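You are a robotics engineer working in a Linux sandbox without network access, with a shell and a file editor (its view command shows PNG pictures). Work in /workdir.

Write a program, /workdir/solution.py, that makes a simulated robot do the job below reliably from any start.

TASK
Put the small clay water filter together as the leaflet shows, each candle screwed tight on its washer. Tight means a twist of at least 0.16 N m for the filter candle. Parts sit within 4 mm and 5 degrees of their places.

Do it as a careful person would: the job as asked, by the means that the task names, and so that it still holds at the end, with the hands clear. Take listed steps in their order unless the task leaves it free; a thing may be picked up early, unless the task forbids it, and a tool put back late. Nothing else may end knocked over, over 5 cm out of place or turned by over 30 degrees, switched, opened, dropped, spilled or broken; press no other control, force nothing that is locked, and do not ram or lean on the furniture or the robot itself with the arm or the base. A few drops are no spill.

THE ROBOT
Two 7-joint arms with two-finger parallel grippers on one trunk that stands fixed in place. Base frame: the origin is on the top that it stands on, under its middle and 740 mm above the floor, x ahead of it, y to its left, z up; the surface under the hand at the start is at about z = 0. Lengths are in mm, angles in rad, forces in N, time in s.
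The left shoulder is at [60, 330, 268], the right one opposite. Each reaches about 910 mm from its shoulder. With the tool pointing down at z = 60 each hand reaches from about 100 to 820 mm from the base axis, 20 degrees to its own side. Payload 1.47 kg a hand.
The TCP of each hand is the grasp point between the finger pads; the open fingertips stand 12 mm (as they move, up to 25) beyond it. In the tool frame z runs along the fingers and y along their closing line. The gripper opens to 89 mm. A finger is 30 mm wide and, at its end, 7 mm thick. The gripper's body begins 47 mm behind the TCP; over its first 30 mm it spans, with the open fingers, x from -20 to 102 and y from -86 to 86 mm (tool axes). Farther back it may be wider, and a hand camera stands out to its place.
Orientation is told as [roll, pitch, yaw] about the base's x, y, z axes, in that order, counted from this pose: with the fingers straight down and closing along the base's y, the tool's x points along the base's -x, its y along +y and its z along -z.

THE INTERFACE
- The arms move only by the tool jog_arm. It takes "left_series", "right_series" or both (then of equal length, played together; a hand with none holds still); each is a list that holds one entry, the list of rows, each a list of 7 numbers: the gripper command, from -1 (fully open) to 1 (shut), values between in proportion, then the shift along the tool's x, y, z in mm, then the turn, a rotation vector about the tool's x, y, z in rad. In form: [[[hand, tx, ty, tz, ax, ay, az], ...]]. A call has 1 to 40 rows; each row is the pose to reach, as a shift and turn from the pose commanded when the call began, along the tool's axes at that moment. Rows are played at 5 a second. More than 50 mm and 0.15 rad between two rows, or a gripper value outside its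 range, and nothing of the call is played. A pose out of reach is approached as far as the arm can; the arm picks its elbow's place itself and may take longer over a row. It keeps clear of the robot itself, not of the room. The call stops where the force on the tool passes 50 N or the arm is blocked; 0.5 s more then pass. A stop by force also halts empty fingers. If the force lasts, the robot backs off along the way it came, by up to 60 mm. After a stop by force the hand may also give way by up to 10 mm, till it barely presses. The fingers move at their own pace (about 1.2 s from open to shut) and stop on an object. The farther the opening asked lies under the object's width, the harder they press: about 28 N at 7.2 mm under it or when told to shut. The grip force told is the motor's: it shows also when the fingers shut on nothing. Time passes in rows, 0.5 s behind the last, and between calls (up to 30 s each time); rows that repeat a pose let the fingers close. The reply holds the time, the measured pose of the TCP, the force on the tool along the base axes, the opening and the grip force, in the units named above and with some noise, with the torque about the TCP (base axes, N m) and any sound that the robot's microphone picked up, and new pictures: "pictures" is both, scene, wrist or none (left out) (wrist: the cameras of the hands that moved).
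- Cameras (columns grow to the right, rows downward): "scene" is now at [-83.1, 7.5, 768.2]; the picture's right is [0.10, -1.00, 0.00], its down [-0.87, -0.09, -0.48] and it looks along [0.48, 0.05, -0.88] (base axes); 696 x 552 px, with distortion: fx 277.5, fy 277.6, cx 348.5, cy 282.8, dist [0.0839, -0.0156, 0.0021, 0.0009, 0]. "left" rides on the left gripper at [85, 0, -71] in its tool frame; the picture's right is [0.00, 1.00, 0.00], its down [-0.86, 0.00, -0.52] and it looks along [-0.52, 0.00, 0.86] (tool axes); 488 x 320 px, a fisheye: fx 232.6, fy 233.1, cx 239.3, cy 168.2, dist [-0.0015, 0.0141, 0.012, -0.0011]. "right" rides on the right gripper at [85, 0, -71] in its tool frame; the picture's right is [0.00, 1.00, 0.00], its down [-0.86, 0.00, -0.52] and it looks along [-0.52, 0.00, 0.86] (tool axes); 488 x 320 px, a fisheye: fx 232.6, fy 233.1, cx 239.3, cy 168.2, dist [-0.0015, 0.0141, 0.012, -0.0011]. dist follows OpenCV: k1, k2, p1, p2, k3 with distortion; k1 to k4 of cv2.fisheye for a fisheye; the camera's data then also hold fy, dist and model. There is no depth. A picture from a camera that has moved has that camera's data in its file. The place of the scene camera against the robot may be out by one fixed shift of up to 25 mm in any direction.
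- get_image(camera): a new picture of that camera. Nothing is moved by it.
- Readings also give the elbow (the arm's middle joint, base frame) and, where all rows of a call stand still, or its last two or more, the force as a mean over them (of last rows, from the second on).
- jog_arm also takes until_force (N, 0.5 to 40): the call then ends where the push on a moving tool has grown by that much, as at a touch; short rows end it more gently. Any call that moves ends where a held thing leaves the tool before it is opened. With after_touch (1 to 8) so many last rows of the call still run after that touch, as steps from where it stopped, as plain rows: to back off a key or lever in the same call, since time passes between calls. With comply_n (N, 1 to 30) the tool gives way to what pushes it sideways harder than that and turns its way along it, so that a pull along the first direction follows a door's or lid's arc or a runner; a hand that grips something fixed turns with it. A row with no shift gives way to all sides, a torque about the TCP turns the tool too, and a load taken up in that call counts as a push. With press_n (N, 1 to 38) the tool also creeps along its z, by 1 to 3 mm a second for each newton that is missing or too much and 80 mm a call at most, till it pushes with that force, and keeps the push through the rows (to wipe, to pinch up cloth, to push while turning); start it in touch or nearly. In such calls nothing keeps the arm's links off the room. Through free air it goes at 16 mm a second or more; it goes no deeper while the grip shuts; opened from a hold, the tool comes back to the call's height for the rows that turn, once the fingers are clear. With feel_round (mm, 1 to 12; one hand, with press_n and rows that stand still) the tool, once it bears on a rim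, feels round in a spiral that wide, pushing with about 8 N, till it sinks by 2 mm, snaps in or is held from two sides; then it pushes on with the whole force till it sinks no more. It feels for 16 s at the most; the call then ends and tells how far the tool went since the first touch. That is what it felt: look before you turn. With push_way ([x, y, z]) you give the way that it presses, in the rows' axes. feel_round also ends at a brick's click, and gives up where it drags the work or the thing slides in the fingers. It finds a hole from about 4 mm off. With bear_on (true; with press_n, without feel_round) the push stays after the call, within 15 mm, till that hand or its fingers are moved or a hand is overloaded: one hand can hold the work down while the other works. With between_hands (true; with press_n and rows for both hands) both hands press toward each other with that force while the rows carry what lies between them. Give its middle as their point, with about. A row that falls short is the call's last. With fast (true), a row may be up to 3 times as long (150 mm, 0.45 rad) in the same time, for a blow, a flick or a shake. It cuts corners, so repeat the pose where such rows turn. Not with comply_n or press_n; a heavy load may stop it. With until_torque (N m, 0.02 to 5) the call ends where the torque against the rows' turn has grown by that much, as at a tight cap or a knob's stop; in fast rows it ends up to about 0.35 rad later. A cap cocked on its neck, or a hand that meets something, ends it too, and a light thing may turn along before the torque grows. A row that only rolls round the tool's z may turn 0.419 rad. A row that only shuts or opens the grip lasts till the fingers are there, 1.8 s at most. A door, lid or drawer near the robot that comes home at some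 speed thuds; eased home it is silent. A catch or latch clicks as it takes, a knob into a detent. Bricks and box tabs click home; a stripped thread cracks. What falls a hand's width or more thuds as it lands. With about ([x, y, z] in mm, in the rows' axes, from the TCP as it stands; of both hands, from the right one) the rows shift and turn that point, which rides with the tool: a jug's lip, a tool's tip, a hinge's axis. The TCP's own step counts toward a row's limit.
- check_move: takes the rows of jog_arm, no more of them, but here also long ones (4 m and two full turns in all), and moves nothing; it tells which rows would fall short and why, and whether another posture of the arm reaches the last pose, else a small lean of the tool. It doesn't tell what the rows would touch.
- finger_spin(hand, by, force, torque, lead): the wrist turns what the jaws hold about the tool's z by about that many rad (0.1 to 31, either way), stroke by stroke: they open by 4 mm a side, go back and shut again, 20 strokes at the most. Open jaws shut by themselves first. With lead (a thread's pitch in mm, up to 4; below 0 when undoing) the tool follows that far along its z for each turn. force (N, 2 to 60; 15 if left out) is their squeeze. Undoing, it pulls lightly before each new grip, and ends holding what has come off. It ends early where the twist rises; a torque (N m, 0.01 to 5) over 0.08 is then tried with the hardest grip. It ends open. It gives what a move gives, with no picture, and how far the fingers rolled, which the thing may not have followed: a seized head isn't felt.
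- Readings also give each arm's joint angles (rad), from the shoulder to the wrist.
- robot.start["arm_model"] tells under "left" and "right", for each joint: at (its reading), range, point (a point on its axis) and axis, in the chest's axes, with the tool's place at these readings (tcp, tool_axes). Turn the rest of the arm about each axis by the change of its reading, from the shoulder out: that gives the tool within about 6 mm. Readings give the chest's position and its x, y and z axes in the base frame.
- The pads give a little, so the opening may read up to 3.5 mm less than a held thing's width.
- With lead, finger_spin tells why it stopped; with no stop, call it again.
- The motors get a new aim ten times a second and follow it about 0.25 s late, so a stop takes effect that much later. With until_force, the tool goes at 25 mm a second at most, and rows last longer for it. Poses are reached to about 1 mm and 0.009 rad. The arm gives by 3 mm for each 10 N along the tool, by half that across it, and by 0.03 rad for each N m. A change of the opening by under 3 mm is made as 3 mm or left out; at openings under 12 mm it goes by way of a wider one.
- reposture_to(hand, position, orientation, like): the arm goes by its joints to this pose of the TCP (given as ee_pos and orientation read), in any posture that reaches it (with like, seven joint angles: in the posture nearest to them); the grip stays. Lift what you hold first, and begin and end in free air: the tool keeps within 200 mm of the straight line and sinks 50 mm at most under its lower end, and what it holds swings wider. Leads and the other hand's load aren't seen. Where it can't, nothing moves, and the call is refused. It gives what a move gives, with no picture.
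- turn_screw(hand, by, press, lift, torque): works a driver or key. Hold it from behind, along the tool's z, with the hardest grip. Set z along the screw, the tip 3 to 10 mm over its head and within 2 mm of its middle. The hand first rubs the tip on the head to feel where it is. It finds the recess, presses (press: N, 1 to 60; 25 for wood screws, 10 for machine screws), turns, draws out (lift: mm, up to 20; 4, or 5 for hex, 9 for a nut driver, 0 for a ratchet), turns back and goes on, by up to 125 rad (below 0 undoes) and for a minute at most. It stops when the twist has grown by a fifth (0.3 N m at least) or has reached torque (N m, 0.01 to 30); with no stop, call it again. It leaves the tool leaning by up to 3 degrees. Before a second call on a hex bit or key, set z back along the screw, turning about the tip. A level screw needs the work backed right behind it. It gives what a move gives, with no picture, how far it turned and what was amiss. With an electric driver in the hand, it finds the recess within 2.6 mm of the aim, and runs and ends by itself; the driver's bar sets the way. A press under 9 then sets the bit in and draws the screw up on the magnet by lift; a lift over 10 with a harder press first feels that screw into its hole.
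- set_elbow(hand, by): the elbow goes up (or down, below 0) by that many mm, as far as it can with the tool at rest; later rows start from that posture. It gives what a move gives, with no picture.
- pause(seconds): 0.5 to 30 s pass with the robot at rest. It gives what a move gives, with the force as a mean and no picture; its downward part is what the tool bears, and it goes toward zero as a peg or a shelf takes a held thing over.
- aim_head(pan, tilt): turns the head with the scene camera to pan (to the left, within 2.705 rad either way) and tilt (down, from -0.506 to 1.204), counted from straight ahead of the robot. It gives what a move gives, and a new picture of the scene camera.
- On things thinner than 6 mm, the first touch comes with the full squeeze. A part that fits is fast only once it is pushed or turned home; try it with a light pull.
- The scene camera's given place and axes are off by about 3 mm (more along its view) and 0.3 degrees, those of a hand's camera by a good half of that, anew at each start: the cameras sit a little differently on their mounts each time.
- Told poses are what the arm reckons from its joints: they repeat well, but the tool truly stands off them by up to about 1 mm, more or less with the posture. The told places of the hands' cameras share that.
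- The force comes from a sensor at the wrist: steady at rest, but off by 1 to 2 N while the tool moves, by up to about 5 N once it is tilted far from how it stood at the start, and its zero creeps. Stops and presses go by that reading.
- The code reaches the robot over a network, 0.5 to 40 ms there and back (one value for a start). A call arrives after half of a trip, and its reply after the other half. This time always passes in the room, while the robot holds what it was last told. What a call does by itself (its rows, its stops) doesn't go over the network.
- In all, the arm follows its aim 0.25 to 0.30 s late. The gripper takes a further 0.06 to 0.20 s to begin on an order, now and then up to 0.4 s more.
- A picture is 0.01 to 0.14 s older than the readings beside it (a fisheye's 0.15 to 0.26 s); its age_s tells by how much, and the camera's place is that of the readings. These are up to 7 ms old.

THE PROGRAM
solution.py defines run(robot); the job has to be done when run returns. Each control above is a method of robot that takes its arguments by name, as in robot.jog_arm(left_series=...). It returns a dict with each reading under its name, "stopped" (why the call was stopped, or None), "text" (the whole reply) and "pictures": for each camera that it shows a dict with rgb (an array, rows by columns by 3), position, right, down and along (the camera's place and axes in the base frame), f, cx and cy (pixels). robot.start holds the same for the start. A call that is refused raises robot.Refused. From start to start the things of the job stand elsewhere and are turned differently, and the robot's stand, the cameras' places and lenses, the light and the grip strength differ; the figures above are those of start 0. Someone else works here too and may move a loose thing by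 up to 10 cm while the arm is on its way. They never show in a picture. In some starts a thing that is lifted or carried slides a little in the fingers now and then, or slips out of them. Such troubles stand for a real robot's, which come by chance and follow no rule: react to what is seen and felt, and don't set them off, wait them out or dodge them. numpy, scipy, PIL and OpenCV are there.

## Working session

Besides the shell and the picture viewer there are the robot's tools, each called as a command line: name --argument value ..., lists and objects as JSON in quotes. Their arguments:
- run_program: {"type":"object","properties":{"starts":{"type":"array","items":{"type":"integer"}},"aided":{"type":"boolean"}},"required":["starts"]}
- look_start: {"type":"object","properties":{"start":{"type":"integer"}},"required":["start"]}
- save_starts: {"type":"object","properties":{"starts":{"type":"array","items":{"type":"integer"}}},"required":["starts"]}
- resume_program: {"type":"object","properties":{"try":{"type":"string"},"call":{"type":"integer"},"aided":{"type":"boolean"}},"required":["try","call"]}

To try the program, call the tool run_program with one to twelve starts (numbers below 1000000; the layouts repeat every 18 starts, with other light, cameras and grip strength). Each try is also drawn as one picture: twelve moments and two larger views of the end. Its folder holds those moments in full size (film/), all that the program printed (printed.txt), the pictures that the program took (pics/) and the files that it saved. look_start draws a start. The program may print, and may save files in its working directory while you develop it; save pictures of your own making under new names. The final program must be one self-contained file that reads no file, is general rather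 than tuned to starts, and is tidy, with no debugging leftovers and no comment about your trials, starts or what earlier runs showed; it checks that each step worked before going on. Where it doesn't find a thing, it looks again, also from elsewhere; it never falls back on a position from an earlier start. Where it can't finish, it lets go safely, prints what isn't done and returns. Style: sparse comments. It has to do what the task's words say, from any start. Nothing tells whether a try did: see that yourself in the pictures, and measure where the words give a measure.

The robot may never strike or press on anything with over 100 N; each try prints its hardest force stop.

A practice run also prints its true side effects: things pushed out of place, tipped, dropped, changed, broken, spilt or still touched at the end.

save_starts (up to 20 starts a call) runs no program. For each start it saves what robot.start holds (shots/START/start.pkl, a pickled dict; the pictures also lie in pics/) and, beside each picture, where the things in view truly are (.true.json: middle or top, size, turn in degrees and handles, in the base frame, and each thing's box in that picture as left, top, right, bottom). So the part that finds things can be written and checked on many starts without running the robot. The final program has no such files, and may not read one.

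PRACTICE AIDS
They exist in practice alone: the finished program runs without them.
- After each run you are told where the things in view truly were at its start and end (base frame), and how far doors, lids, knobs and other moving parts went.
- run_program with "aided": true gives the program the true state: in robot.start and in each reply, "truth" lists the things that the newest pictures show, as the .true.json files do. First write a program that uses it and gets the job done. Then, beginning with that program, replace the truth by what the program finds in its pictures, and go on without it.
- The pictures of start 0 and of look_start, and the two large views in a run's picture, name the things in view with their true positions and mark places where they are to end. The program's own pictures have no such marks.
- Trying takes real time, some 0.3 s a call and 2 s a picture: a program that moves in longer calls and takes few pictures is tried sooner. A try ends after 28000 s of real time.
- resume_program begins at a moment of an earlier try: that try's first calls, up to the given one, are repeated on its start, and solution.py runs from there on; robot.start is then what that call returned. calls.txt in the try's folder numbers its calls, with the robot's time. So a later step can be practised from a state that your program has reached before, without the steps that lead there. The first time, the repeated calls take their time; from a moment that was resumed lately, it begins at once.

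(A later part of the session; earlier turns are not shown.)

```bash
cd /workdir && ls -la . src dev tmp | head -100 && cat src/a_geometry.py
```

```text
.:
total 60
drwxr-xr-x  9 agent agent  4096 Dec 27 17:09 .
drwxr-xr-x 22 root  root   4096 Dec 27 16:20 ..
drwxr-xr-x  2 agent agent  4096 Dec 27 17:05 dev
drwxr-xr-x  2 agent agent  4096 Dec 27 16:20 pics
drwxr-xr-x 31 agent agent  4096 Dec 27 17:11 runs
drwxr-xr-x 20 agent agent  4096 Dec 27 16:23 shots
-rw-r--r--  1 agent agent 23743 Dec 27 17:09 solution.py
drwxr-xr-x  2 agent agent  4096 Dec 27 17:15 src
drwxr-xr-x  3 agent agent  4096 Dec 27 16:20 start0
drwxr-xr-x  2 agent agent  4096 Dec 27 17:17 tmp

dev:
total 24
drwxr-xr-x 2 agent agent 4096 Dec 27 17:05 .
drwxr-xr-x 9 agent agent 4096 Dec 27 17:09 ..
-rw-r--r-- 1 agent agent 3332 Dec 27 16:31 base.py
-rw-r--r-- 1 agent agent 3589 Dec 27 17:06 collect.py
-rw-r--r-- 1 agent agent 1331 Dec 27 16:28 kin0.py
-rw-r--r-- 1 agent agent 2415 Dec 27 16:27 vis0.py

src:
total 52
drwxr-xr-x 2 agent agent  4096 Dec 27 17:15 .
drwxr-xr-x 9 agent agent  4096 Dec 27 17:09 ..
-rw-r--r-- 1 agent agent 12956 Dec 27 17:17 a_geometry.py
-rw-r--r-- 1 agent agent 17332 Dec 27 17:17 b_vision.py
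-rw-r--r-- 1 agent agent  7510 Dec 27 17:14 c_motion.py

tmp:
total 19684
drwxr-xr-x 2 agent agent    4096 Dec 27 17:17 .
drwxr-xr-x 9 agent agent    4096 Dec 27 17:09 ..
-rw-r--r-- 1 agent agent     790 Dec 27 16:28 a.py
-rw-r--r-- 1 agent agent    1677 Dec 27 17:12 col.py
-rw-r--r-- 1 agent agent    1414 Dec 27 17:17 det.py
-rw-r--r-- 1 agent agent    4934 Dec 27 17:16 fit26.pkl
-rw-r--r-- 1 agent agent     983 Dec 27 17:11 leaf.py
-rw-r--r-- 1 agent agent    2464 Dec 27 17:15 lib.py
-rw-r--r-- 1 agent agent 3925441 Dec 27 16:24 m0.png
-rw-r--r-- 1 agent agent 4118348 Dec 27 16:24 m1.png
-rw-r--r-- 1 agent agent 3941805 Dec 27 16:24 m2.png
-rw-r--r-- 1 agent agent     673 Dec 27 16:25 mont.py
-rw-r--r-- 1 agent agent     799 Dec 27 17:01 prof.py
-rw-r--r-- 1 agent agent    1828 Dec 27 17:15 shape.py
-rw-r--r-- 1 agent agent    4101 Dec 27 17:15 shape2.py
-rw-r--r-- 1 agent agent    1506 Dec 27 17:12 sph.py
-rw-r--r-- 1 agent agent     874 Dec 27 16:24 tr.py
-rw-r--r-- 1 agent agent 3742246 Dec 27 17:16 v.png
-rw-r--r-- 1 agent agent 4352211 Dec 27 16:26 v1.png
"""Assembles the clay water filter: plate, washers, candles, sealing ring, upper pot, lid."""
import heapq
import itertools

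import cv2
import numpy as np
from numpy.linalg import norm
from scipy.spatial.transform import Rotation

UP = np.array([0.0, 0.0, 1.0])
FINGERS_DOWN = np.diag([-1.0, 1.0, -1.0])
HANDS = ("left", "right")
FULL_OPEN = 88.9
BOARD_TOP = 12.0
STUD_CIRCLE, STUD_TOP, PLATE_FLOOR, PLATE_SPIGOT = 42.3, 29.0, 12.0, 8.0


class Failed(Exception):
    """A step did not work."""


# ---------------------------------------------------------------- geometry

def unit(v):
    v = np.asarray(v, float)
    return v / (norm(v, axis=-1, keepdims=True) + 1e-12)


def turn(rotvec):
    return Rotation.from_rotvec(rotvec).as_matrix()


def rotvec(R):
    return Rotation.from_matrix(R).as_rotvec()


def wrap(angle, period=2 * np.pi):
    return (angle + period / 2) % period - period / 2


def heading(angle):
    angle = np.asarray(angle, float)
    return np.stack([np.cos(angle), np.sin(angle), np.zeros_like(angle)], -1)


def bearing(v):
    return np.arctan2(v[..., 1], v[..., 0])


def flat(v):
    return np.asarray(v, float) * [1, 1, 0]


def degrees_between(a, b):
    return np.degrees(np.arccos(np.clip(np.sum(unit(a) * unit(b), -1), -1, 1)))


def swing(a, b):
    """The least rotation that takes direction a to direction b."""
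    normal = np.cross(a, b)
    if norm(normal) < 1e-9:
        normal = np.cross(a, [0.6, 0.8, 0.1])
    return turn(unit(normal) * np.radians(degrees_between(a, b)))


def down(yaw):
    return turn(UP * yaw) @ FINGERS_DOWN


def fan(count):
    return np.arange(count) * 2 * np.pi / count


def between(a, b, step=20.0, angle=0.1):
    """Evenly spaced poses after pose a, up to and including pose b."""
    spin = rotvec(a[1].T @ b[1])
    n = max(1, int(np.ceil(max(norm(b[0] - a[0]) / step, norm(spin) / angle) - 1e-6)))
    return [(a[0] + (b[0] - a[0]) * k / n, a[1] @ turn(spin * k / n)) for k in range(1, n + 1)]


def box_gap(*outside):
    """Signed distance to a box, from the signed distances to its slabs."""
    outside = np.stack(np.broadcast_arrays(*outside))
    return norm(np.maximum(outside, 0), axis=0) + np.minimum(outside.max(0), 0)


# ---------------------------------------------------------------- things

# Bodies of revolution: (colour, [(height, inner radius, outer radius), ...]) for each section.
SHAPES = {
    "lower pot": [("clay", [(0, 60, 70), (18, 66, 77), (50, 76, 87.5), (112, 75, 87.5), (130, 69, 81.5), (144, 67.5, 80)])],
    "upper pot": [("clay", [(0, 72.5, 77.5), (13, 72.5, 78.5), (42, 77, 85), (88, 78, 86), (117, 73.7, 81.2)])],
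    "lid": [("clay", [(0, 0, 70), (9, 0, 70)]), ("clay", [(9, 0, 84), (12.3, 0, 84), (24, 0, 20)]),
            ("clay", [(24, 0, 13), (46, 0, 14.5)])],
    "plate": [("white", [(0, 0, 64), (12, 0, 64)]), ("white", [(8, 0, 80), (12, 0, 80)]),
              ("white", [(8, 80.2, 83.8), (30, 80.2, 83.8)])],
    "ring": [("black", [(0, 68.3, 79.3), (4.5, 68.3, 79.3)])],
    "washer": [("red", [(0, 7.4, 18), (4, 7.4, 18)])],
    "candle": [("blue", [(0, 0, 22.5), (15, 0, 22.5)]), ("white", [(15, 0, 22), (84, 0, 22), (90.5, 0, 16)])],
}


class Thing:
    """A part; p is the middle of its underside and R's third column its axis."""

    def __init__(self, kind, p, R=np.eye(3)):
        self.kind, self.p, self.R = kind, np.array(p, float), np.array(R, float)
        self.sections = [(colour, np.array(rows, float)) for colour, rows in SHAPES[kind]]
        self.height = max(rows[-1, 0] for _, rows in self.sections)
        self.radius = max(rows[:, 2].max() for _, rows in self.sections)

    @property
    def axis(self):
        return self.R[:, 2]

    @property
    def tilt(self):
        return degrees_between(self.axis, UP)

    @property
    def middle(self):
        return self.at(self.height / 2)

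    def at(self, height):
        return self.p + self.axis * height

    def copy(self):
        return Thing(self.kind, self.p, self.R)

    def part(self, colour):
        part = self.copy()
        part.sections = [section for section in self.sections if section[0] == colour]
        return part

    def seen_from(self, pose):
        return Thing(self.kind, pose[1].T @ (self.p - pose[0]), pose[1].T @ self.R)

    def carried_to(self, pose):
        return Thing(self.kind, pose[0] + pose[1] @ self.p, pose[1] @ self.R)

    def gap(self, points):
        local = (points - self.p) @ self.R
        r, h = np.hypot(local[..., 0], local[..., 1]), local[..., 2]
        gaps = []
        for _, rows in self.sections:
            levels, inner, outer = rows.T
            side = r - np.interp(h, levels, outer)
            if inner.any():
                side = np.maximum(side, np.interp(h, levels, inner) - r)
            gaps.append(box_gap(side, np.maximum(levels[0] - h, h - levels[-1])))
        return np.min(gaps, 0)

    def skin(self):
        """Points on the outside."""
        around = heading(fan(16 if self.radius > 30 else 8))
        rings = [around * r + UP * h for _, rows in self.sections for h, _, r in rows]
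        return np.vstack(rings + [around * self.radius + UP * self.height / 2]) @ self.R.T + self.p


class Balls:
    """An obstacle made of spheres."""

    def __init__(self, centres, radii):
        self.centres = np.array(centres, float)
        self.radii = np.broadcast_to(radii, len(self.centres))

    def gap(self, points):
        square = (points ** 2).sum(-1)[..., None] - 2 * points @ self.centres.T + (self.centres ** 2).sum(-1)
        return (np.sqrt(np.maximum(square, 0)) - self.radii).min(-1)


class Board:
    """The blue board on the table."""
    HALF = np.array([440.0, 165.0])

    def __init__(self, centre, yaw):
        self.centre, self.axes = flat(centre), heading([yaw, yaw + np.pi / 2])

    def point(self, along, across):
        return self.centre + along * self.axes[0] + across * self.axes[1] + UP * BOARD_TOP

    def inset(self, points):
        return (self.HALF - np.abs((points - self.centre) @ self.axes.T)).min(-1)

    def level(self, point):
        return BOARD_TOP if self.inset(point) > 0 else 0.0

    def gap(self, points):
        z = points[..., 2]
        return np.minimum(z, box_gap(-self.inset(points), z - BOARD_TOP))


class Leaflet:
    """The leaflet on its easel; p is under the middle of its top edge and it faces along yaw."""
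    HALF_WIDTH, HEIGHT, FRONT, BACK = 210.0, 265.0, 153.0, 45.0

    def __init__(self, p, yaw):
        self.p, self.yaw, self.axes = flat(p), yaw, heading([yaw, yaw + np.pi / 2])

    def gap(self, points):
        ahead, side = np.moveaxis((points - self.p) @ self.axes.T, -1, 0)
        above = points[..., 2] - self.HEIGHT
        face = (ahead * self.HEIGHT + above * self.FRONT) / np.hypot(self.HEIGHT, self.FRONT)
        back = (above * self.BACK - ahead * self.HEIGHT) / np.hypot(self.HEIGHT, self.BACK)
        tent = np.where(above > 0, np.hypot(ahead, above), np.maximum(face, back))
        return box_gap(tent, np.abs(side) - self.HALF_WIDTH)


HEAD_POST = Balls([(-10, 0, z) for z in range(30, 800, 50)], 58)


def clearance(spheres, obstacles):
    """The least gap for each set of spheres; spheres is (centres[..., n, 3], radii[n])."""
    centres, radii = spheres
    return np.min([(o.gap(centres) - radii).min(-1) for o in obstacles], 0)


# ---------------------------------------------------------------- the robot's body

def fingertip(width):
    """How far the fingertips stand beyond the TCP."""
    return float(np.interp(width, [0, 20, 35, 44, 60, 75, FULL_OPEN], [24.5, 25, 24.3, 23.4, 20.8, 17, 12]))


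def hand_spheres(width):
    tip, half = fingertip(width), width / 2
    link = np.array([half + 26 - 35, tip - 60.7 + 91])
    knuckle = link * 0.75 + np.array([link[1], -link[0]]) * 0.39
    rows = [(0, 0, -135, 42), (0, -22, -100, 32), (0, 22, -100, 32), (84, 0, -74, 20), (55, 0, -112, 14),
            (78, 0, -100, 14)] + [(0, y, -67, 21) for y in (-30, -10, 10, 30)]
    for side in (-1, 1):
        for back, thick in ((3.5, 7), (12, 7), (22, 10), (32, 12)):
            rows += [(x, side * (half + thick / 2), tip - back, thick / 2) for x in (thick / 2 - 15, 0, 15 - thick / 2)]
        for x in (-5, 5):
            rows += [(x, side * (half + 26), tip - 60.7, 10), (x, side * (half + 11), tip - 46, 9),
                     (x, side * (35 + knuckle[0]), knuckle[1] - 91, 10)]
    rows = np.array(rows, float)
    return rows[:, :3], rows[:, 3]


def placed(spheres, p, R):
    """Spheres given in the tool frame, at one pose or at many."""
    return spheres[0] @ np.swapaxes(R, -1, -2) + p[..., None, :], spheres[1]


class Chain:
    """Kinematics of one arm, for many postures at once."""

    def __init__(self, start, hand):
        model, chest = start["arm_model"][hand], np.array(start["chest axes"]).T
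        origin = np.array(start["chest position"])
        self.point = np.array(model["point"]) @ chest.T + origin
        self.axis = unit(np.array(model["axis"]) @ chest.T)
        self.cross = np.array([np.cross(np.eye(3), a) for a in self.axis])
        self.tcp = chest @ np.array(model["tcp"]) + origin
        self.tool = Rotation.from_matrix(chest @ np.array(model["tool_axes"]).T).as_matrix()
        self.zero = np.array(model["at"])
        self.low, self.high = np.array(model["range"]).T
        self.shoulder = self.point[0]
        self.pedestal = Balls([flat(self.shoulder) + UP * z for z in range(30, 300, 50)], 75)

    def forward(self, q):
        """TCP positions, tool axes, joint points and joint axes."""
        q = np.atleast_2d(q)
        R, shift = np.tile(np.eye(3), (len(q), 1, 1)), np.zeros((len(q), 3))
        points, axes = np.empty((2, len(q), 7, 3))
        for i, K in enumerate(self.cross):
            points[:, i], axes[:, i] = R @ self.point[i] + shift, R @ self.axis[i]
            angle = (q[:, i] - self.zero[i])[:, None, None]
            R = R @ (np.eye(3) + np.sin(angle) * K + (1 - np.cos(angle)) * K @ K)
            shift = points[:, i] - R @ self.point[i]
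        return R @ self.tcp + shift, R @ self.tool, points, axes

    def solve(self, p, R, q, fixed_swivel=False, steps=40):
        """Joint angles that reach the poses from q by least motion, and which of them do."""
        q = np.array(np.atleast_2d(q), float)
        for _ in range(steps):
            tcp, tool, points, axes = self.forward(q)
            error = np.hstack([(p - tcp) / 300, rotvec(R @ tool.transpose(0, 2, 1))])
            reached = np.abs(error).max(1) < 1e-3
            if reached.all():
                break
            J = np.concatenate([np.cross(axes, tcp[:, None] - points) / 300, axes], 2)
            if fixed_swivel:
                J[:, 2] = 0
            normal = J.transpose(0, 2, 1) @ J + 2e-4 * np.eye(6)
            step = (J @ np.linalg.solve(normal, error[..., None]))[..., 0]
            q += step * np.minimum(1, 0.4 / (np.abs(step).max(1, keepdims=True) + 1e-9))
        return q, reached

    def allowed(self, q, margin=0.1):
        return ((q > self.low + margin) & (q < self.high - margin)).all(-1) & (q[..., 3] > 0.6) & (q[..., 3] < 3.0)

    def postures(self, p, R, swivels=(0.0,)):
        """Postures for the poses, with the third joint at each of the swivels: (index of the pose, joint angles)."""
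        p, R = np.atleast_2d(p), np.reshape(R, (-1, 3, 3))
        wrists = [(0, 1.3), (1.5, 1.3), (-1.5, 1.3), (3.0, -1.0)] if (R[:, 2, 2] > -0.8).any() else [(0, 1.3)]
        seeds = [(-0.6 * swivel, 0.3, swivel, 1.6, *wrist, 0) for swivel in swivels for wrist in wrists]
        index, q = np.tile(np.arange(len(p)), len(seeds)), np.repeat(seeds, len(p), 0)
        q[:, 0] += self.axis[0, 2] * bearing(p - 200 * R[:, :, 2] - self.shoulder)[index]
        tool, _, axes = self.forward(q)[1:]
        q[:, 6] = np.sum(rotvec(R[index] @ tool.transpose(0, 2, 1)) * axes[:, 6], 1)
        q, reached = self.solve(p[index], R[index], q, fixed_swivel=True)
        q[:, [4, 6]] = wrap(q[:, [4, 6]])
        good = reached & self.allowed(q)
        return index[good], q[good]

    def link_spheres(self, q):
        _, tool, points, axes = self.forward(q)
        shoulder, upper, elbow, wrist, flange = (points[:, i] for i in (1, 2, 3, 4, 6))
        forearm = axes[:, 4] * np.sign(np.sum(axes[:, 4] * (wrist - elbow), 1))[:, None]
        housing = shoulder + axes[:, 1] * 78 * self.axis[0, 2]
        rows = [(housing + (upper - shoulder) * k, 42) for k in (0, 0.1, 0.2, 0.3, 0.45)]
        rows += [(shoulder + (upper - shoulder) * k, 44) for k in (0.25, 0.35, 0.45, 0.6, 0.8, 1)]
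        rows += [(elbow + axes[:, 3] * d, 56) for d in (-35, 35)]
        rows += [(wrist - forearm * d, 52) for d in (60, 120, 180, 240, 290)]
        rows += [(wrist + axes[:, 5] * d, 48) for d in (-30, 30)]
        rows += [(flange - tool[:, :, 2] * d, 44) for d in (20, 60, 100)]
        return np.stack([c for c, _ in rows], 1), np.array([r for _, r in rows], float)
```

```bash
cd /workdir && cat src/b_vision.py
```

```text
# ---------------------------------------------------------------- vision

def ramp(x, low, high):
    return np.clip((x - low) / (high - low), 0, 1)


def sample(image, uv):
    points = np.ascontiguousarray(uv, np.float32).reshape(-1, 2)
    points = np.vstack([points, np.zeros((-len(points) % 1024 or 1024, 2), np.float32)]).reshape(-1, 1024, 2)
    values = cv2.remap(image, points, None, cv2.INTER_LINEAR, borderValue=0)
    return values.ravel()[:uv.size // 2].reshape(uv.shape[:-1])


class View:
    """A picture with its camera, its colour classes and the parts of it that the hand hides."""

    def __init__(self, picture, arm=None):
        self.arm, self.tool = arm, arm.pose if arm else None
        self.told = np.array(picture["position"], float), Rotation.from_matrix(
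            np.array([picture["right"], picture["down"], picture["along"]], float).T).as_matrix()
        self.focal = np.array([picture["f"], picture.get("fy", picture["f"])])
        self.centre = np.array([picture["cx"], picture["cy"]])
        self.lens, self.fisheye = np.array(picture["dist"], float), picture.get("model") == "fisheye"
        self.rgb = rgb = self.balanced(np.asarray(picture["rgb"], np.float32))
        r, g, b = cv2.split(rgb)
        least, most = rgb.min(2), rgb.max(2)
        bright = np.clip(np.percentile(least, 97), 170, 250)
        red = ramp((r - g) / (r + 15), 0.25, 0.42)
        self.member = {
            "clay": red, "red": red, "blue": ramp((b - g) / (b + 25), 0.2, 0.3),
            "board": ramp((g - r) / (g + 15), 0.1, 0.18) * ramp((b - g) / (b + 25), 0.3, 0.22),
            "white": ramp(cv2.blur(least, (3, 3)) / bright, 0.6, 0.8) * ramp(least / (most + 1), 0.65, 0.8),
            "black": ramp(most / bright, 0.4, 0.27) * (1 - red)}
        r, g, b = cv2.split(22 * np.sqrt(rgb + 4))
        self.contrast = {"clay": r - g, "red": r - 2 * g + b, "blue": b - 1.2 * g + 0.2 * r, "white": least, "black": -most}
        self.open = np.zeros(r.shape, np.float32)
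        self.open[2:-2, 2:-2] = 1
        if arm:
            self.hide_hand()

    @staticmethod
    def balanced(rgb):
        grey = rgb[(rgb.min(2) > 0.72 * rgb.max(2)) & (rgb.min(2) > 60) & (rgb.max(2) < 240)]
        if len(grey) < 2000:
            return rgb
        return rgb / np.median(grey / grey.mean(1, keepdims=True), 0)

    def hide_hand(self):
        rows, columns = np.indices(self.open.shape)
        self.open[np.hypot(columns - self.centre[0], rows - self.centre[1]) > 245] = 0
        eye = self.camera()[0]
        for centre, radius in zip(*placed(hand_spheres(self.arm.width), *self.tool)):
            if radius < 12:
                ring = centre + (radius + 1.5) * heading(fan(10)) @ swing(UP, unit(centre - eye)).T
                cv2.fillConvexPoly(self.open, self.project(ring).round().astype(np.int32), 0)
        self.open[-28:] = 0

    def camera(self, mount=None):
        """Place and axes, corrected by the error of the mount (a shift and a turn in the tool frame)."""
        if not self.arm:
            return self.told
        mount, R = self.arm.mount if mount is None else mount, self.tool[1]
        return self.told[0] + R @ mount[:3], turn(R @ mount[3:]) @ self.told[1]

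    def project(self, points, mount=None):
        eye, axes = self.camera(mount)
        local = (points - eye) @ axes
        k = self.lens
        if self.fisheye:
            off = np.hypot(local[..., 0], local[..., 1]) + 1e-9
            angle = np.arctan2(off, local[..., 2])
            bent = angle * np.polyval([*k[::-1], 1], np.minimum(angle, 1.3) ** 2)
            return local[..., :2] * (bent / off)[..., None] * self.focal + self.centre
        x, y = np.moveaxis(np.clip(local[..., :2] / np.maximum(local[..., 2:], 1), -1.6, 1.6), -1, 0)
        r2 = x * x + y * y
        gain = 1 + r2 * (k[0] + r2 * (k[1] + r2 * k[4]))
        return np.stack([x * gain + 2 * k[2] * x * y + k[3] * (r2 + 2 * x * x),
                         y * gain + k[2] * (r2 + 2 * y * y) + 2 * k[3] * x * y], -1) * self.focal + self.centre


def evidence(views, colour, points):
    """How much of the colour the views show at the points, and how many views see them."""
    total = count = 0
    for view in views:
        uv = view.project(points)
        seen = sample(view.open, uv)
        if colour not in ("clay", "red"):
            seen = seen * (1 - 0.8 * sample(view.member["clay"], uv))
        total, count = total + seen * sample(view.member[colour], uv), count + seen
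    return total / (count + 0.05), count


def in_sight(eye, points, occluders):
    ways, far = unit(eye - points), norm(eye - points, axis=-1)
    run, free = np.full(far.shape, 2.0), np.ones(far.shape, bool)
    for _ in range(18 if occluders else 0):
        gap = np.min([o.gap(points + ways * np.minimum(run, far)[..., None]) for o in occluders], 0)
        free &= gap > 0
        run += np.maximum(gap, 2.5)
    return free


def outline(thing, eye):
    """Points where the thing's sections end as seen from the eye: (colour, points, outward ways), in its own frame."""
    eye = (eye - thing.p) @ thing.R
    out, parts = heading(fan(int(20 + 1.2 * thing.radius))), []
    for colour, rows in thing.sections:
        corners = np.vstack([rows[:, [2, 0]], rows[::-1][:, [1, 0]]])
        sides = np.roll(corners, -1, 0) - corners
        normals = unit(sides[:, ::-1] * [1, -1])
        points, ways = [], []
        for (r, h), side, normal, before in zip(corners, sides, normals, np.roll(normals, 1, 0)):
            if r == 0:
                continue
            ring = out * r + UP * h
            a, b = (out * n[0] + UP * n[1] for n in (before, normal))
            face_a, face_b = (np.sum(n * (eye - ring), 1) for n in (a, b))
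            edge = face_a * face_b < 0
            if before[0] * normal[1] > before[1] * normal[0]:
                points.append(ring[edge])
                ways.append(unit(a * np.abs(face_b)[:, None] + b * np.abs(face_a)[:, None])[edge])
            grazing = (r * normal[0] + (h - eye[2]) * normal[1]) / (np.hypot(*eye[:2]) * normal[0] + 1e-9)
            if normal[0] > 0.1 and abs(grazing) < 1:
                k = np.arange(2, norm(side), 4)[:, None] / norm(side)
                for radial in heading(bearing(eye) + np.array([-1, 1]) * np.arccos(grazing)):
                    points.append(radial * (r + k * side[0]) + UP * (h + k * side[1]))
                    ways.append(np.tile(radial * normal[0] + UP * normal[1], (len(k), 1)))
        parts.append((colour, np.vstack(points), np.vstack(ways)))
    return parts


def edges(thing, view, reach, occluders):
    """The thing's outline points that should show in the view, with the colour edge nearest to each."""
    eye, found = view.camera()[0], []
    steps = np.arange(-reach, reach + 0.1, 0.5)
    for colour, local, ways in outline(thing, eye):
        points, ways = local @ thing.R.T + thing.p, ways @ thing.R.T
        uv = view.project(points)
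        normals = unit(view.project(points + 0.3 * ways) - uv)

        def along(image, shift):
            return sample(image, uv[:, None] + normals[:, None] * (steps + shift)[:, None])

        inside, outside = along(view.member[colour], -2), along(view.member[colour], 2.5)
        drop = along(view.contrast[colour], -1) - along(view.contrast[colour], 1)
        fit = drop * ramp(inside - outside, 0.0, 0.4) * (1 - 0.4 * (steps / reach) ** 2)
        rows, best = np.arange(len(uv)), np.clip(fit.argmax(1), 1, len(steps) - 2)
        window = np.abs(steps - steps[best, None]) <= 1.01
        weight = np.maximum(drop - 0.5 * drop[rows, best, None], 0) * window + 1e-6 * window
        offset = (weight * steps).sum(1) / weight.sum(1)
        keep = (along(view.open, 0)[:, len(steps) // 2] > 0.99) & (along(view.open, 0)[rows, best] > 0.99)
        beside = points + ways * 1.5
        keep &= (outside.min(1) < 0.5) & in_sight(eye, beside, [thing] + occluders)
        keep &= in_sight(2 * beside - eye, beside, [thing.part(colour)])
        found.append(np.column_stack([local, uv + normals * offset[:, None], normals, ramp(fit[rows, best], 12, 40)])[keep])
    return np.vstack(found)


def descend(residuals, x, weights, scale):
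    """Gauss-Newton; the first residuals have the weights and are outliers well beyond the scale."""
    for _ in range(5):
        r = residuals(x)
        w = np.ones(len(r))
        w[:len(weights)] = weights / (1 + (r[:len(weights)] / scale) ** 2)
        J = np.stack([residuals(x + e) - r for e in np.eye(len(x)) * 1e-3], 1) * 1e3
        J = np.vstack([J * w[:, None], 0.03 * np.eye(len(x))])
        x = x - np.linalg.lstsq(J, np.r_[r * w, np.zeros(len(x))], rcond=None)[0]
    return x


def fit(thing, views, prior, occluders=(), reaches=(9, 5, 3, 2), marks=(), calibrate=False):
    """Moves the thing onto its edges in the views and returns the share of its outline that then lies on one.

    prior(thing) gives residuals for what is known of its pose; marks are (view, point of the thing, pixel).
    With calibrate, the mount error of the views' camera is fitted too."""
    occluders = [o for o in occluders if o is not thing and o.gap(thing.middle) < 260]
    arm, scale = views[0].arm, np.array([1, 1, 1, 100, 100, 100])
    for reach in reaches:
        matches = [edges(thing, view, reach, occluders) for view in views]
        weights = np.concatenate([m[:, 7] for m in matches])
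        if weights.sum() < 8:
            return 0.0
        middle, axes = thing.middle, thing.R

        def residuals(x):
            thing.R = axes @ turn(x[3:6] / 100)
            thing.p = middle + x[:3] - thing.axis * thing.height / 2
            mount = x[7:] / scale if calibrate else None
            rows = [np.sum((v.project(m[:, :3] @ thing.R.T + thing.p, mount) - m[:, 3:5]) * m[:, 5:7], 1) + x[6]
                    for v, m in zip(views, matches)]
            rows += [2 * (v.project(thing.p + thing.R @ point, mount) - uv) for v, point, uv in marks]
            rows += [prior(thing), [x[5] * (0.01 if marks else 1000), x[6] / 0.15]]
            return np.concatenate(rows + ([x[7:] / [2, 2, 1, 0.3, 0.3, 0.3]] if calibrate else []))

        x = descend(residuals, np.r_[np.zeros(7), arm.mount * scale if calibrate else []], weights, 0.3 + 0.35 * reach)
        misses = residuals(x)[:len(weights)]
        if calibrate:
            arm.mount = x[7:] / scale
    return float(np.mean((np.abs(misses) < 1.3) & (weights > 0.3)))


def near(expected, across, height, tilt):
    """A prior: the thing has about the expected place, height and slope (mm, mm, degrees)."""
    middle, axis = expected.middle, expected.axis.copy()
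    slope = np.radians([tilt, tilt, 500] if abs(axis[2]) > 0.7 else [500, 500, tilt])
    return lambda thing: np.r_[(thing.middle - middle) / [across, across, height], (thing.axis - axis) / slope]


def resting(thing):
    """The prior for a thing that was last seen at rest where it is."""
    return near(thing, 30, 3, 4 if thing.kind == "candle" else 1.5)


# Circles that should (or, with a negative weight, should not) show a colour: (colour, height, radius, weight).
PATTERNS = {
    "lower pot": [("clay", 142, 74, 0.7), ("clay", 80, 82, 0.3), ("clay", 142, 105, -0.6)],
    "upper pot": [("clay", 115, 77, 0.7), ("clay", 60, 82, 0.3), ("clay", 115, 105, -0.6)],
    "lid": [("clay", 12, 74, 0.5), ("clay", 20, 35, 0.5), ("clay", 12, 98, -0.6)],
    "plate": [("white", 28, 77, 0.5), ("white", 12, 25, 0.5), ("white", 28, 97, -0.6)],
    "ring": [("black", 4, 74, 1.0), ("black", 4, 58, -0.4), ("black", 4, 90, -0.4)],
    "washer": [("red", 3, 12.7, 1.0), ("red", 3, 26, -0.8), ("red", 3, 1, -0.3)],
    "candle": [("blue", 7, 14, 0.4), ("white", 30, 14, 0.2), ("white", 55, 14, 0.2), ("white", 78, 14, 0.2),
               ("white", 55, 36, -0.2)],
}


def grid(centre, radius, step):
    line = np.arange(-radius, radius + 1, step)
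    cells = np.stack([*np.meshgrid(line, line), np.zeros((len(line), len(line)))], -1).reshape(-1, 3)
    return cells[norm(cells, axis=1) <= radius] + flat(centre)


def guesses(kind, views, centre, radius, levels):
    """Likely poses of such a thing resting at one of the levels, best first."""
    model, pattern = Thing(kind, np.zeros(3)), PATTERNS[kind]
    around = heading(fan(16 if model.radius > 30 else 8))
    anchor = np.array([0 if kind == "candle" else pattern[0][2], 0, pattern[0][1]])
    cells = grid(centre, radius, {"ring": 3, "washer": 3, "candle": 5}.get(kind, 7))
    stances = [(0.0, [np.eye(3)])]
    if kind == "candle":
        stances += [(model.radius, [swing(UP, way) for way in heading(fan(24))]), (model.height, [FINGERS_DOWN])]
    poses = []
    for level, (rise, turns) in itertools.product(levels, stances):
        spots = cells + UP * (level + rise + (turns[0] @ anchor)[2])
        shown = evidence(views, pattern[0][0], spots)[0]
        spots = spots[np.argsort(-shown)[:min(4000, np.sum(shown > 0.45))]]
        for R in turns if len(spots) else []:
            p = spots - R @ anchor
            score = sum(weight * evidence(views, colour, p[:, None] + (around * r + UP * h) @ R.T)[0].mean(1)
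                        for colour, h, r, weight in pattern)
            poses += [(score[i], p[i], R) for i in np.argsort(-score)[:60] if score[i] > 0.35]
    best = []
    for _, p, R in sorted(poses, key=lambda pose: -pose[0]):
        thing = Thing(kind, p, R)
        if all(norm(thing.middle - other.middle) > 0.8 * model.radius for other in best):
            best.append(thing)
    return best


def overlap(a, b):
    return min(a.gap(b.skin()).min(), b.gap(a.skin()).min()) < -8 or norm(a.middle - b.middle) < 0.9 * max(a.radius, b.radius)


def detect(kind, count, views, centre, radius, levels, known):
    """Up to so many things of the kind that fit the views well and are none of the known ones."""
    fitted = []
    others = [t for t in known if isinstance(t, Thing) and (t.kind == kind or t.radius > 30 < Thing(kind, UP).radius)]
    for thing in [t for t in guesses(kind, views, centre, radius, levels)
                  if not any(norm(t.middle - o.middle) < 0.6 * t.radius for o in others)][:count + 3]:
        close = sorted(views, key=lambda v: norm(v.camera()[0] - thing.middle))
        close = [v for v in close if sample(v.open, v.project(thing.skin())).mean() > 0.5][:3]
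        if close:
            fitted.append((fit(thing, close, near(thing, 30, 4, 3), known), thing))
    found = []
    for quality, thing in sorted(fitted, key=lambda pair: -pair[0]):
        if quality > 0.5 and len(found) < count and not any(overlap(thing, o) for o in found + others):
            found.append(thing)
            thing.quality = quality
    return found


def find_board(views):
    line = np.arange(-900, 1100, 4.0)
    cells = np.stack([*np.meshgrid(line, line), np.full((len(line), len(line)), BOARD_TOP)], -1)
    blue = (evidence(views, "board", cells)[0] > 0.55).astype(np.uint8)
    blue = cv2.morphologyEx(blue, cv2.MORPH_OPEN, np.ones((3, 3), np.uint8))
    count, labels, stats, _ = cv2.connectedComponentsWithStats(cv2.dilate(blue, np.ones((9, 9), np.uint8)))
    if count < 2:
        return None
    points = cells[(labels == 1 + stats[1:, cv2.CC_STAT_AREA].argmax()) & (blue > 0)][:, :2]
    centre, size, angle = cv2.minAreaRect(points.astype(np.float32))
    if max(size) < 500:
        return None
    return Board([*centre, 0], np.radians(angle + (0 if size[0] > size[1] else 90)))


def find_leaflet(views, board):
    """The leaflet beside the board, from its bright face and the step in brightness round it."""
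    slope = np.array([Leaflet.FRONT, 0, -Leaflet.HEIGHT])

    def on_face(poses, spots):
        across, lower = np.transpose(spots)
        yaw = poses[:, 2:]
        return (flat(poses)[:, None] + heading(yaw + np.pi / 2) * across[:, None] * Leaflet.HALF_WIDTH
                + heading(yaw) * lower[:, None] * slope[0] + UP * (Leaflet.HEIGHT + lower[:, None] * slope[2]))

    def border(inset):
        k, side = np.linspace(0.1, 0.9, 6), 1 - inset / Leaflet.HALF_WIDTH
        ends = inset / norm(slope), 1 - inset / norm(slope)
        return [(2 * x - 1, end) for x in k for end in ends] + [(s * side, x) for x in k for s in (-1, 1)]

    def step(poses, width):
        total = 0
        for view in views:
            inner, outer = (view.project(on_face(poses, border(d))) for d in (width, -width))
            seen = sample(view.open, inner) * sample(view.open, outer)
            white = view.member["white"]
            total = total + (seen * (sample(white, inner) - sample(white, outer))).sum(1)
        return total

    poses = np.array([[*board.point(u, side * v)[:2], bearing(-side * board.axes[1]) + yaw] for side in (-1, 1)
                      for u in range(-600, 601, 20) for v in range(260, 520, 15) for yaw in (-0.3, -0.15, 0, 0.15, 0.3)])
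    face, count = evidence(views, "white", on_face(poses, list(itertools.product((-0.85, 0, 0.85), (0.4, 0.95)))))
    poses = poses[(face.mean(1) > 0.5) & (count.mean(1) > 1)]
    if not len(poses):
        return None
    for width in (16, 10, 6, 4):
        best = poses[step(poses, width).argmax()]
        poses = best + np.array(list(itertools.product(range(-3, 4), repeat=3))) * [1, 1, 1 / 200] * width / 3
    return Leaflet(best, best[2]) if step(best[None], 6)[0] > 8 else None
```

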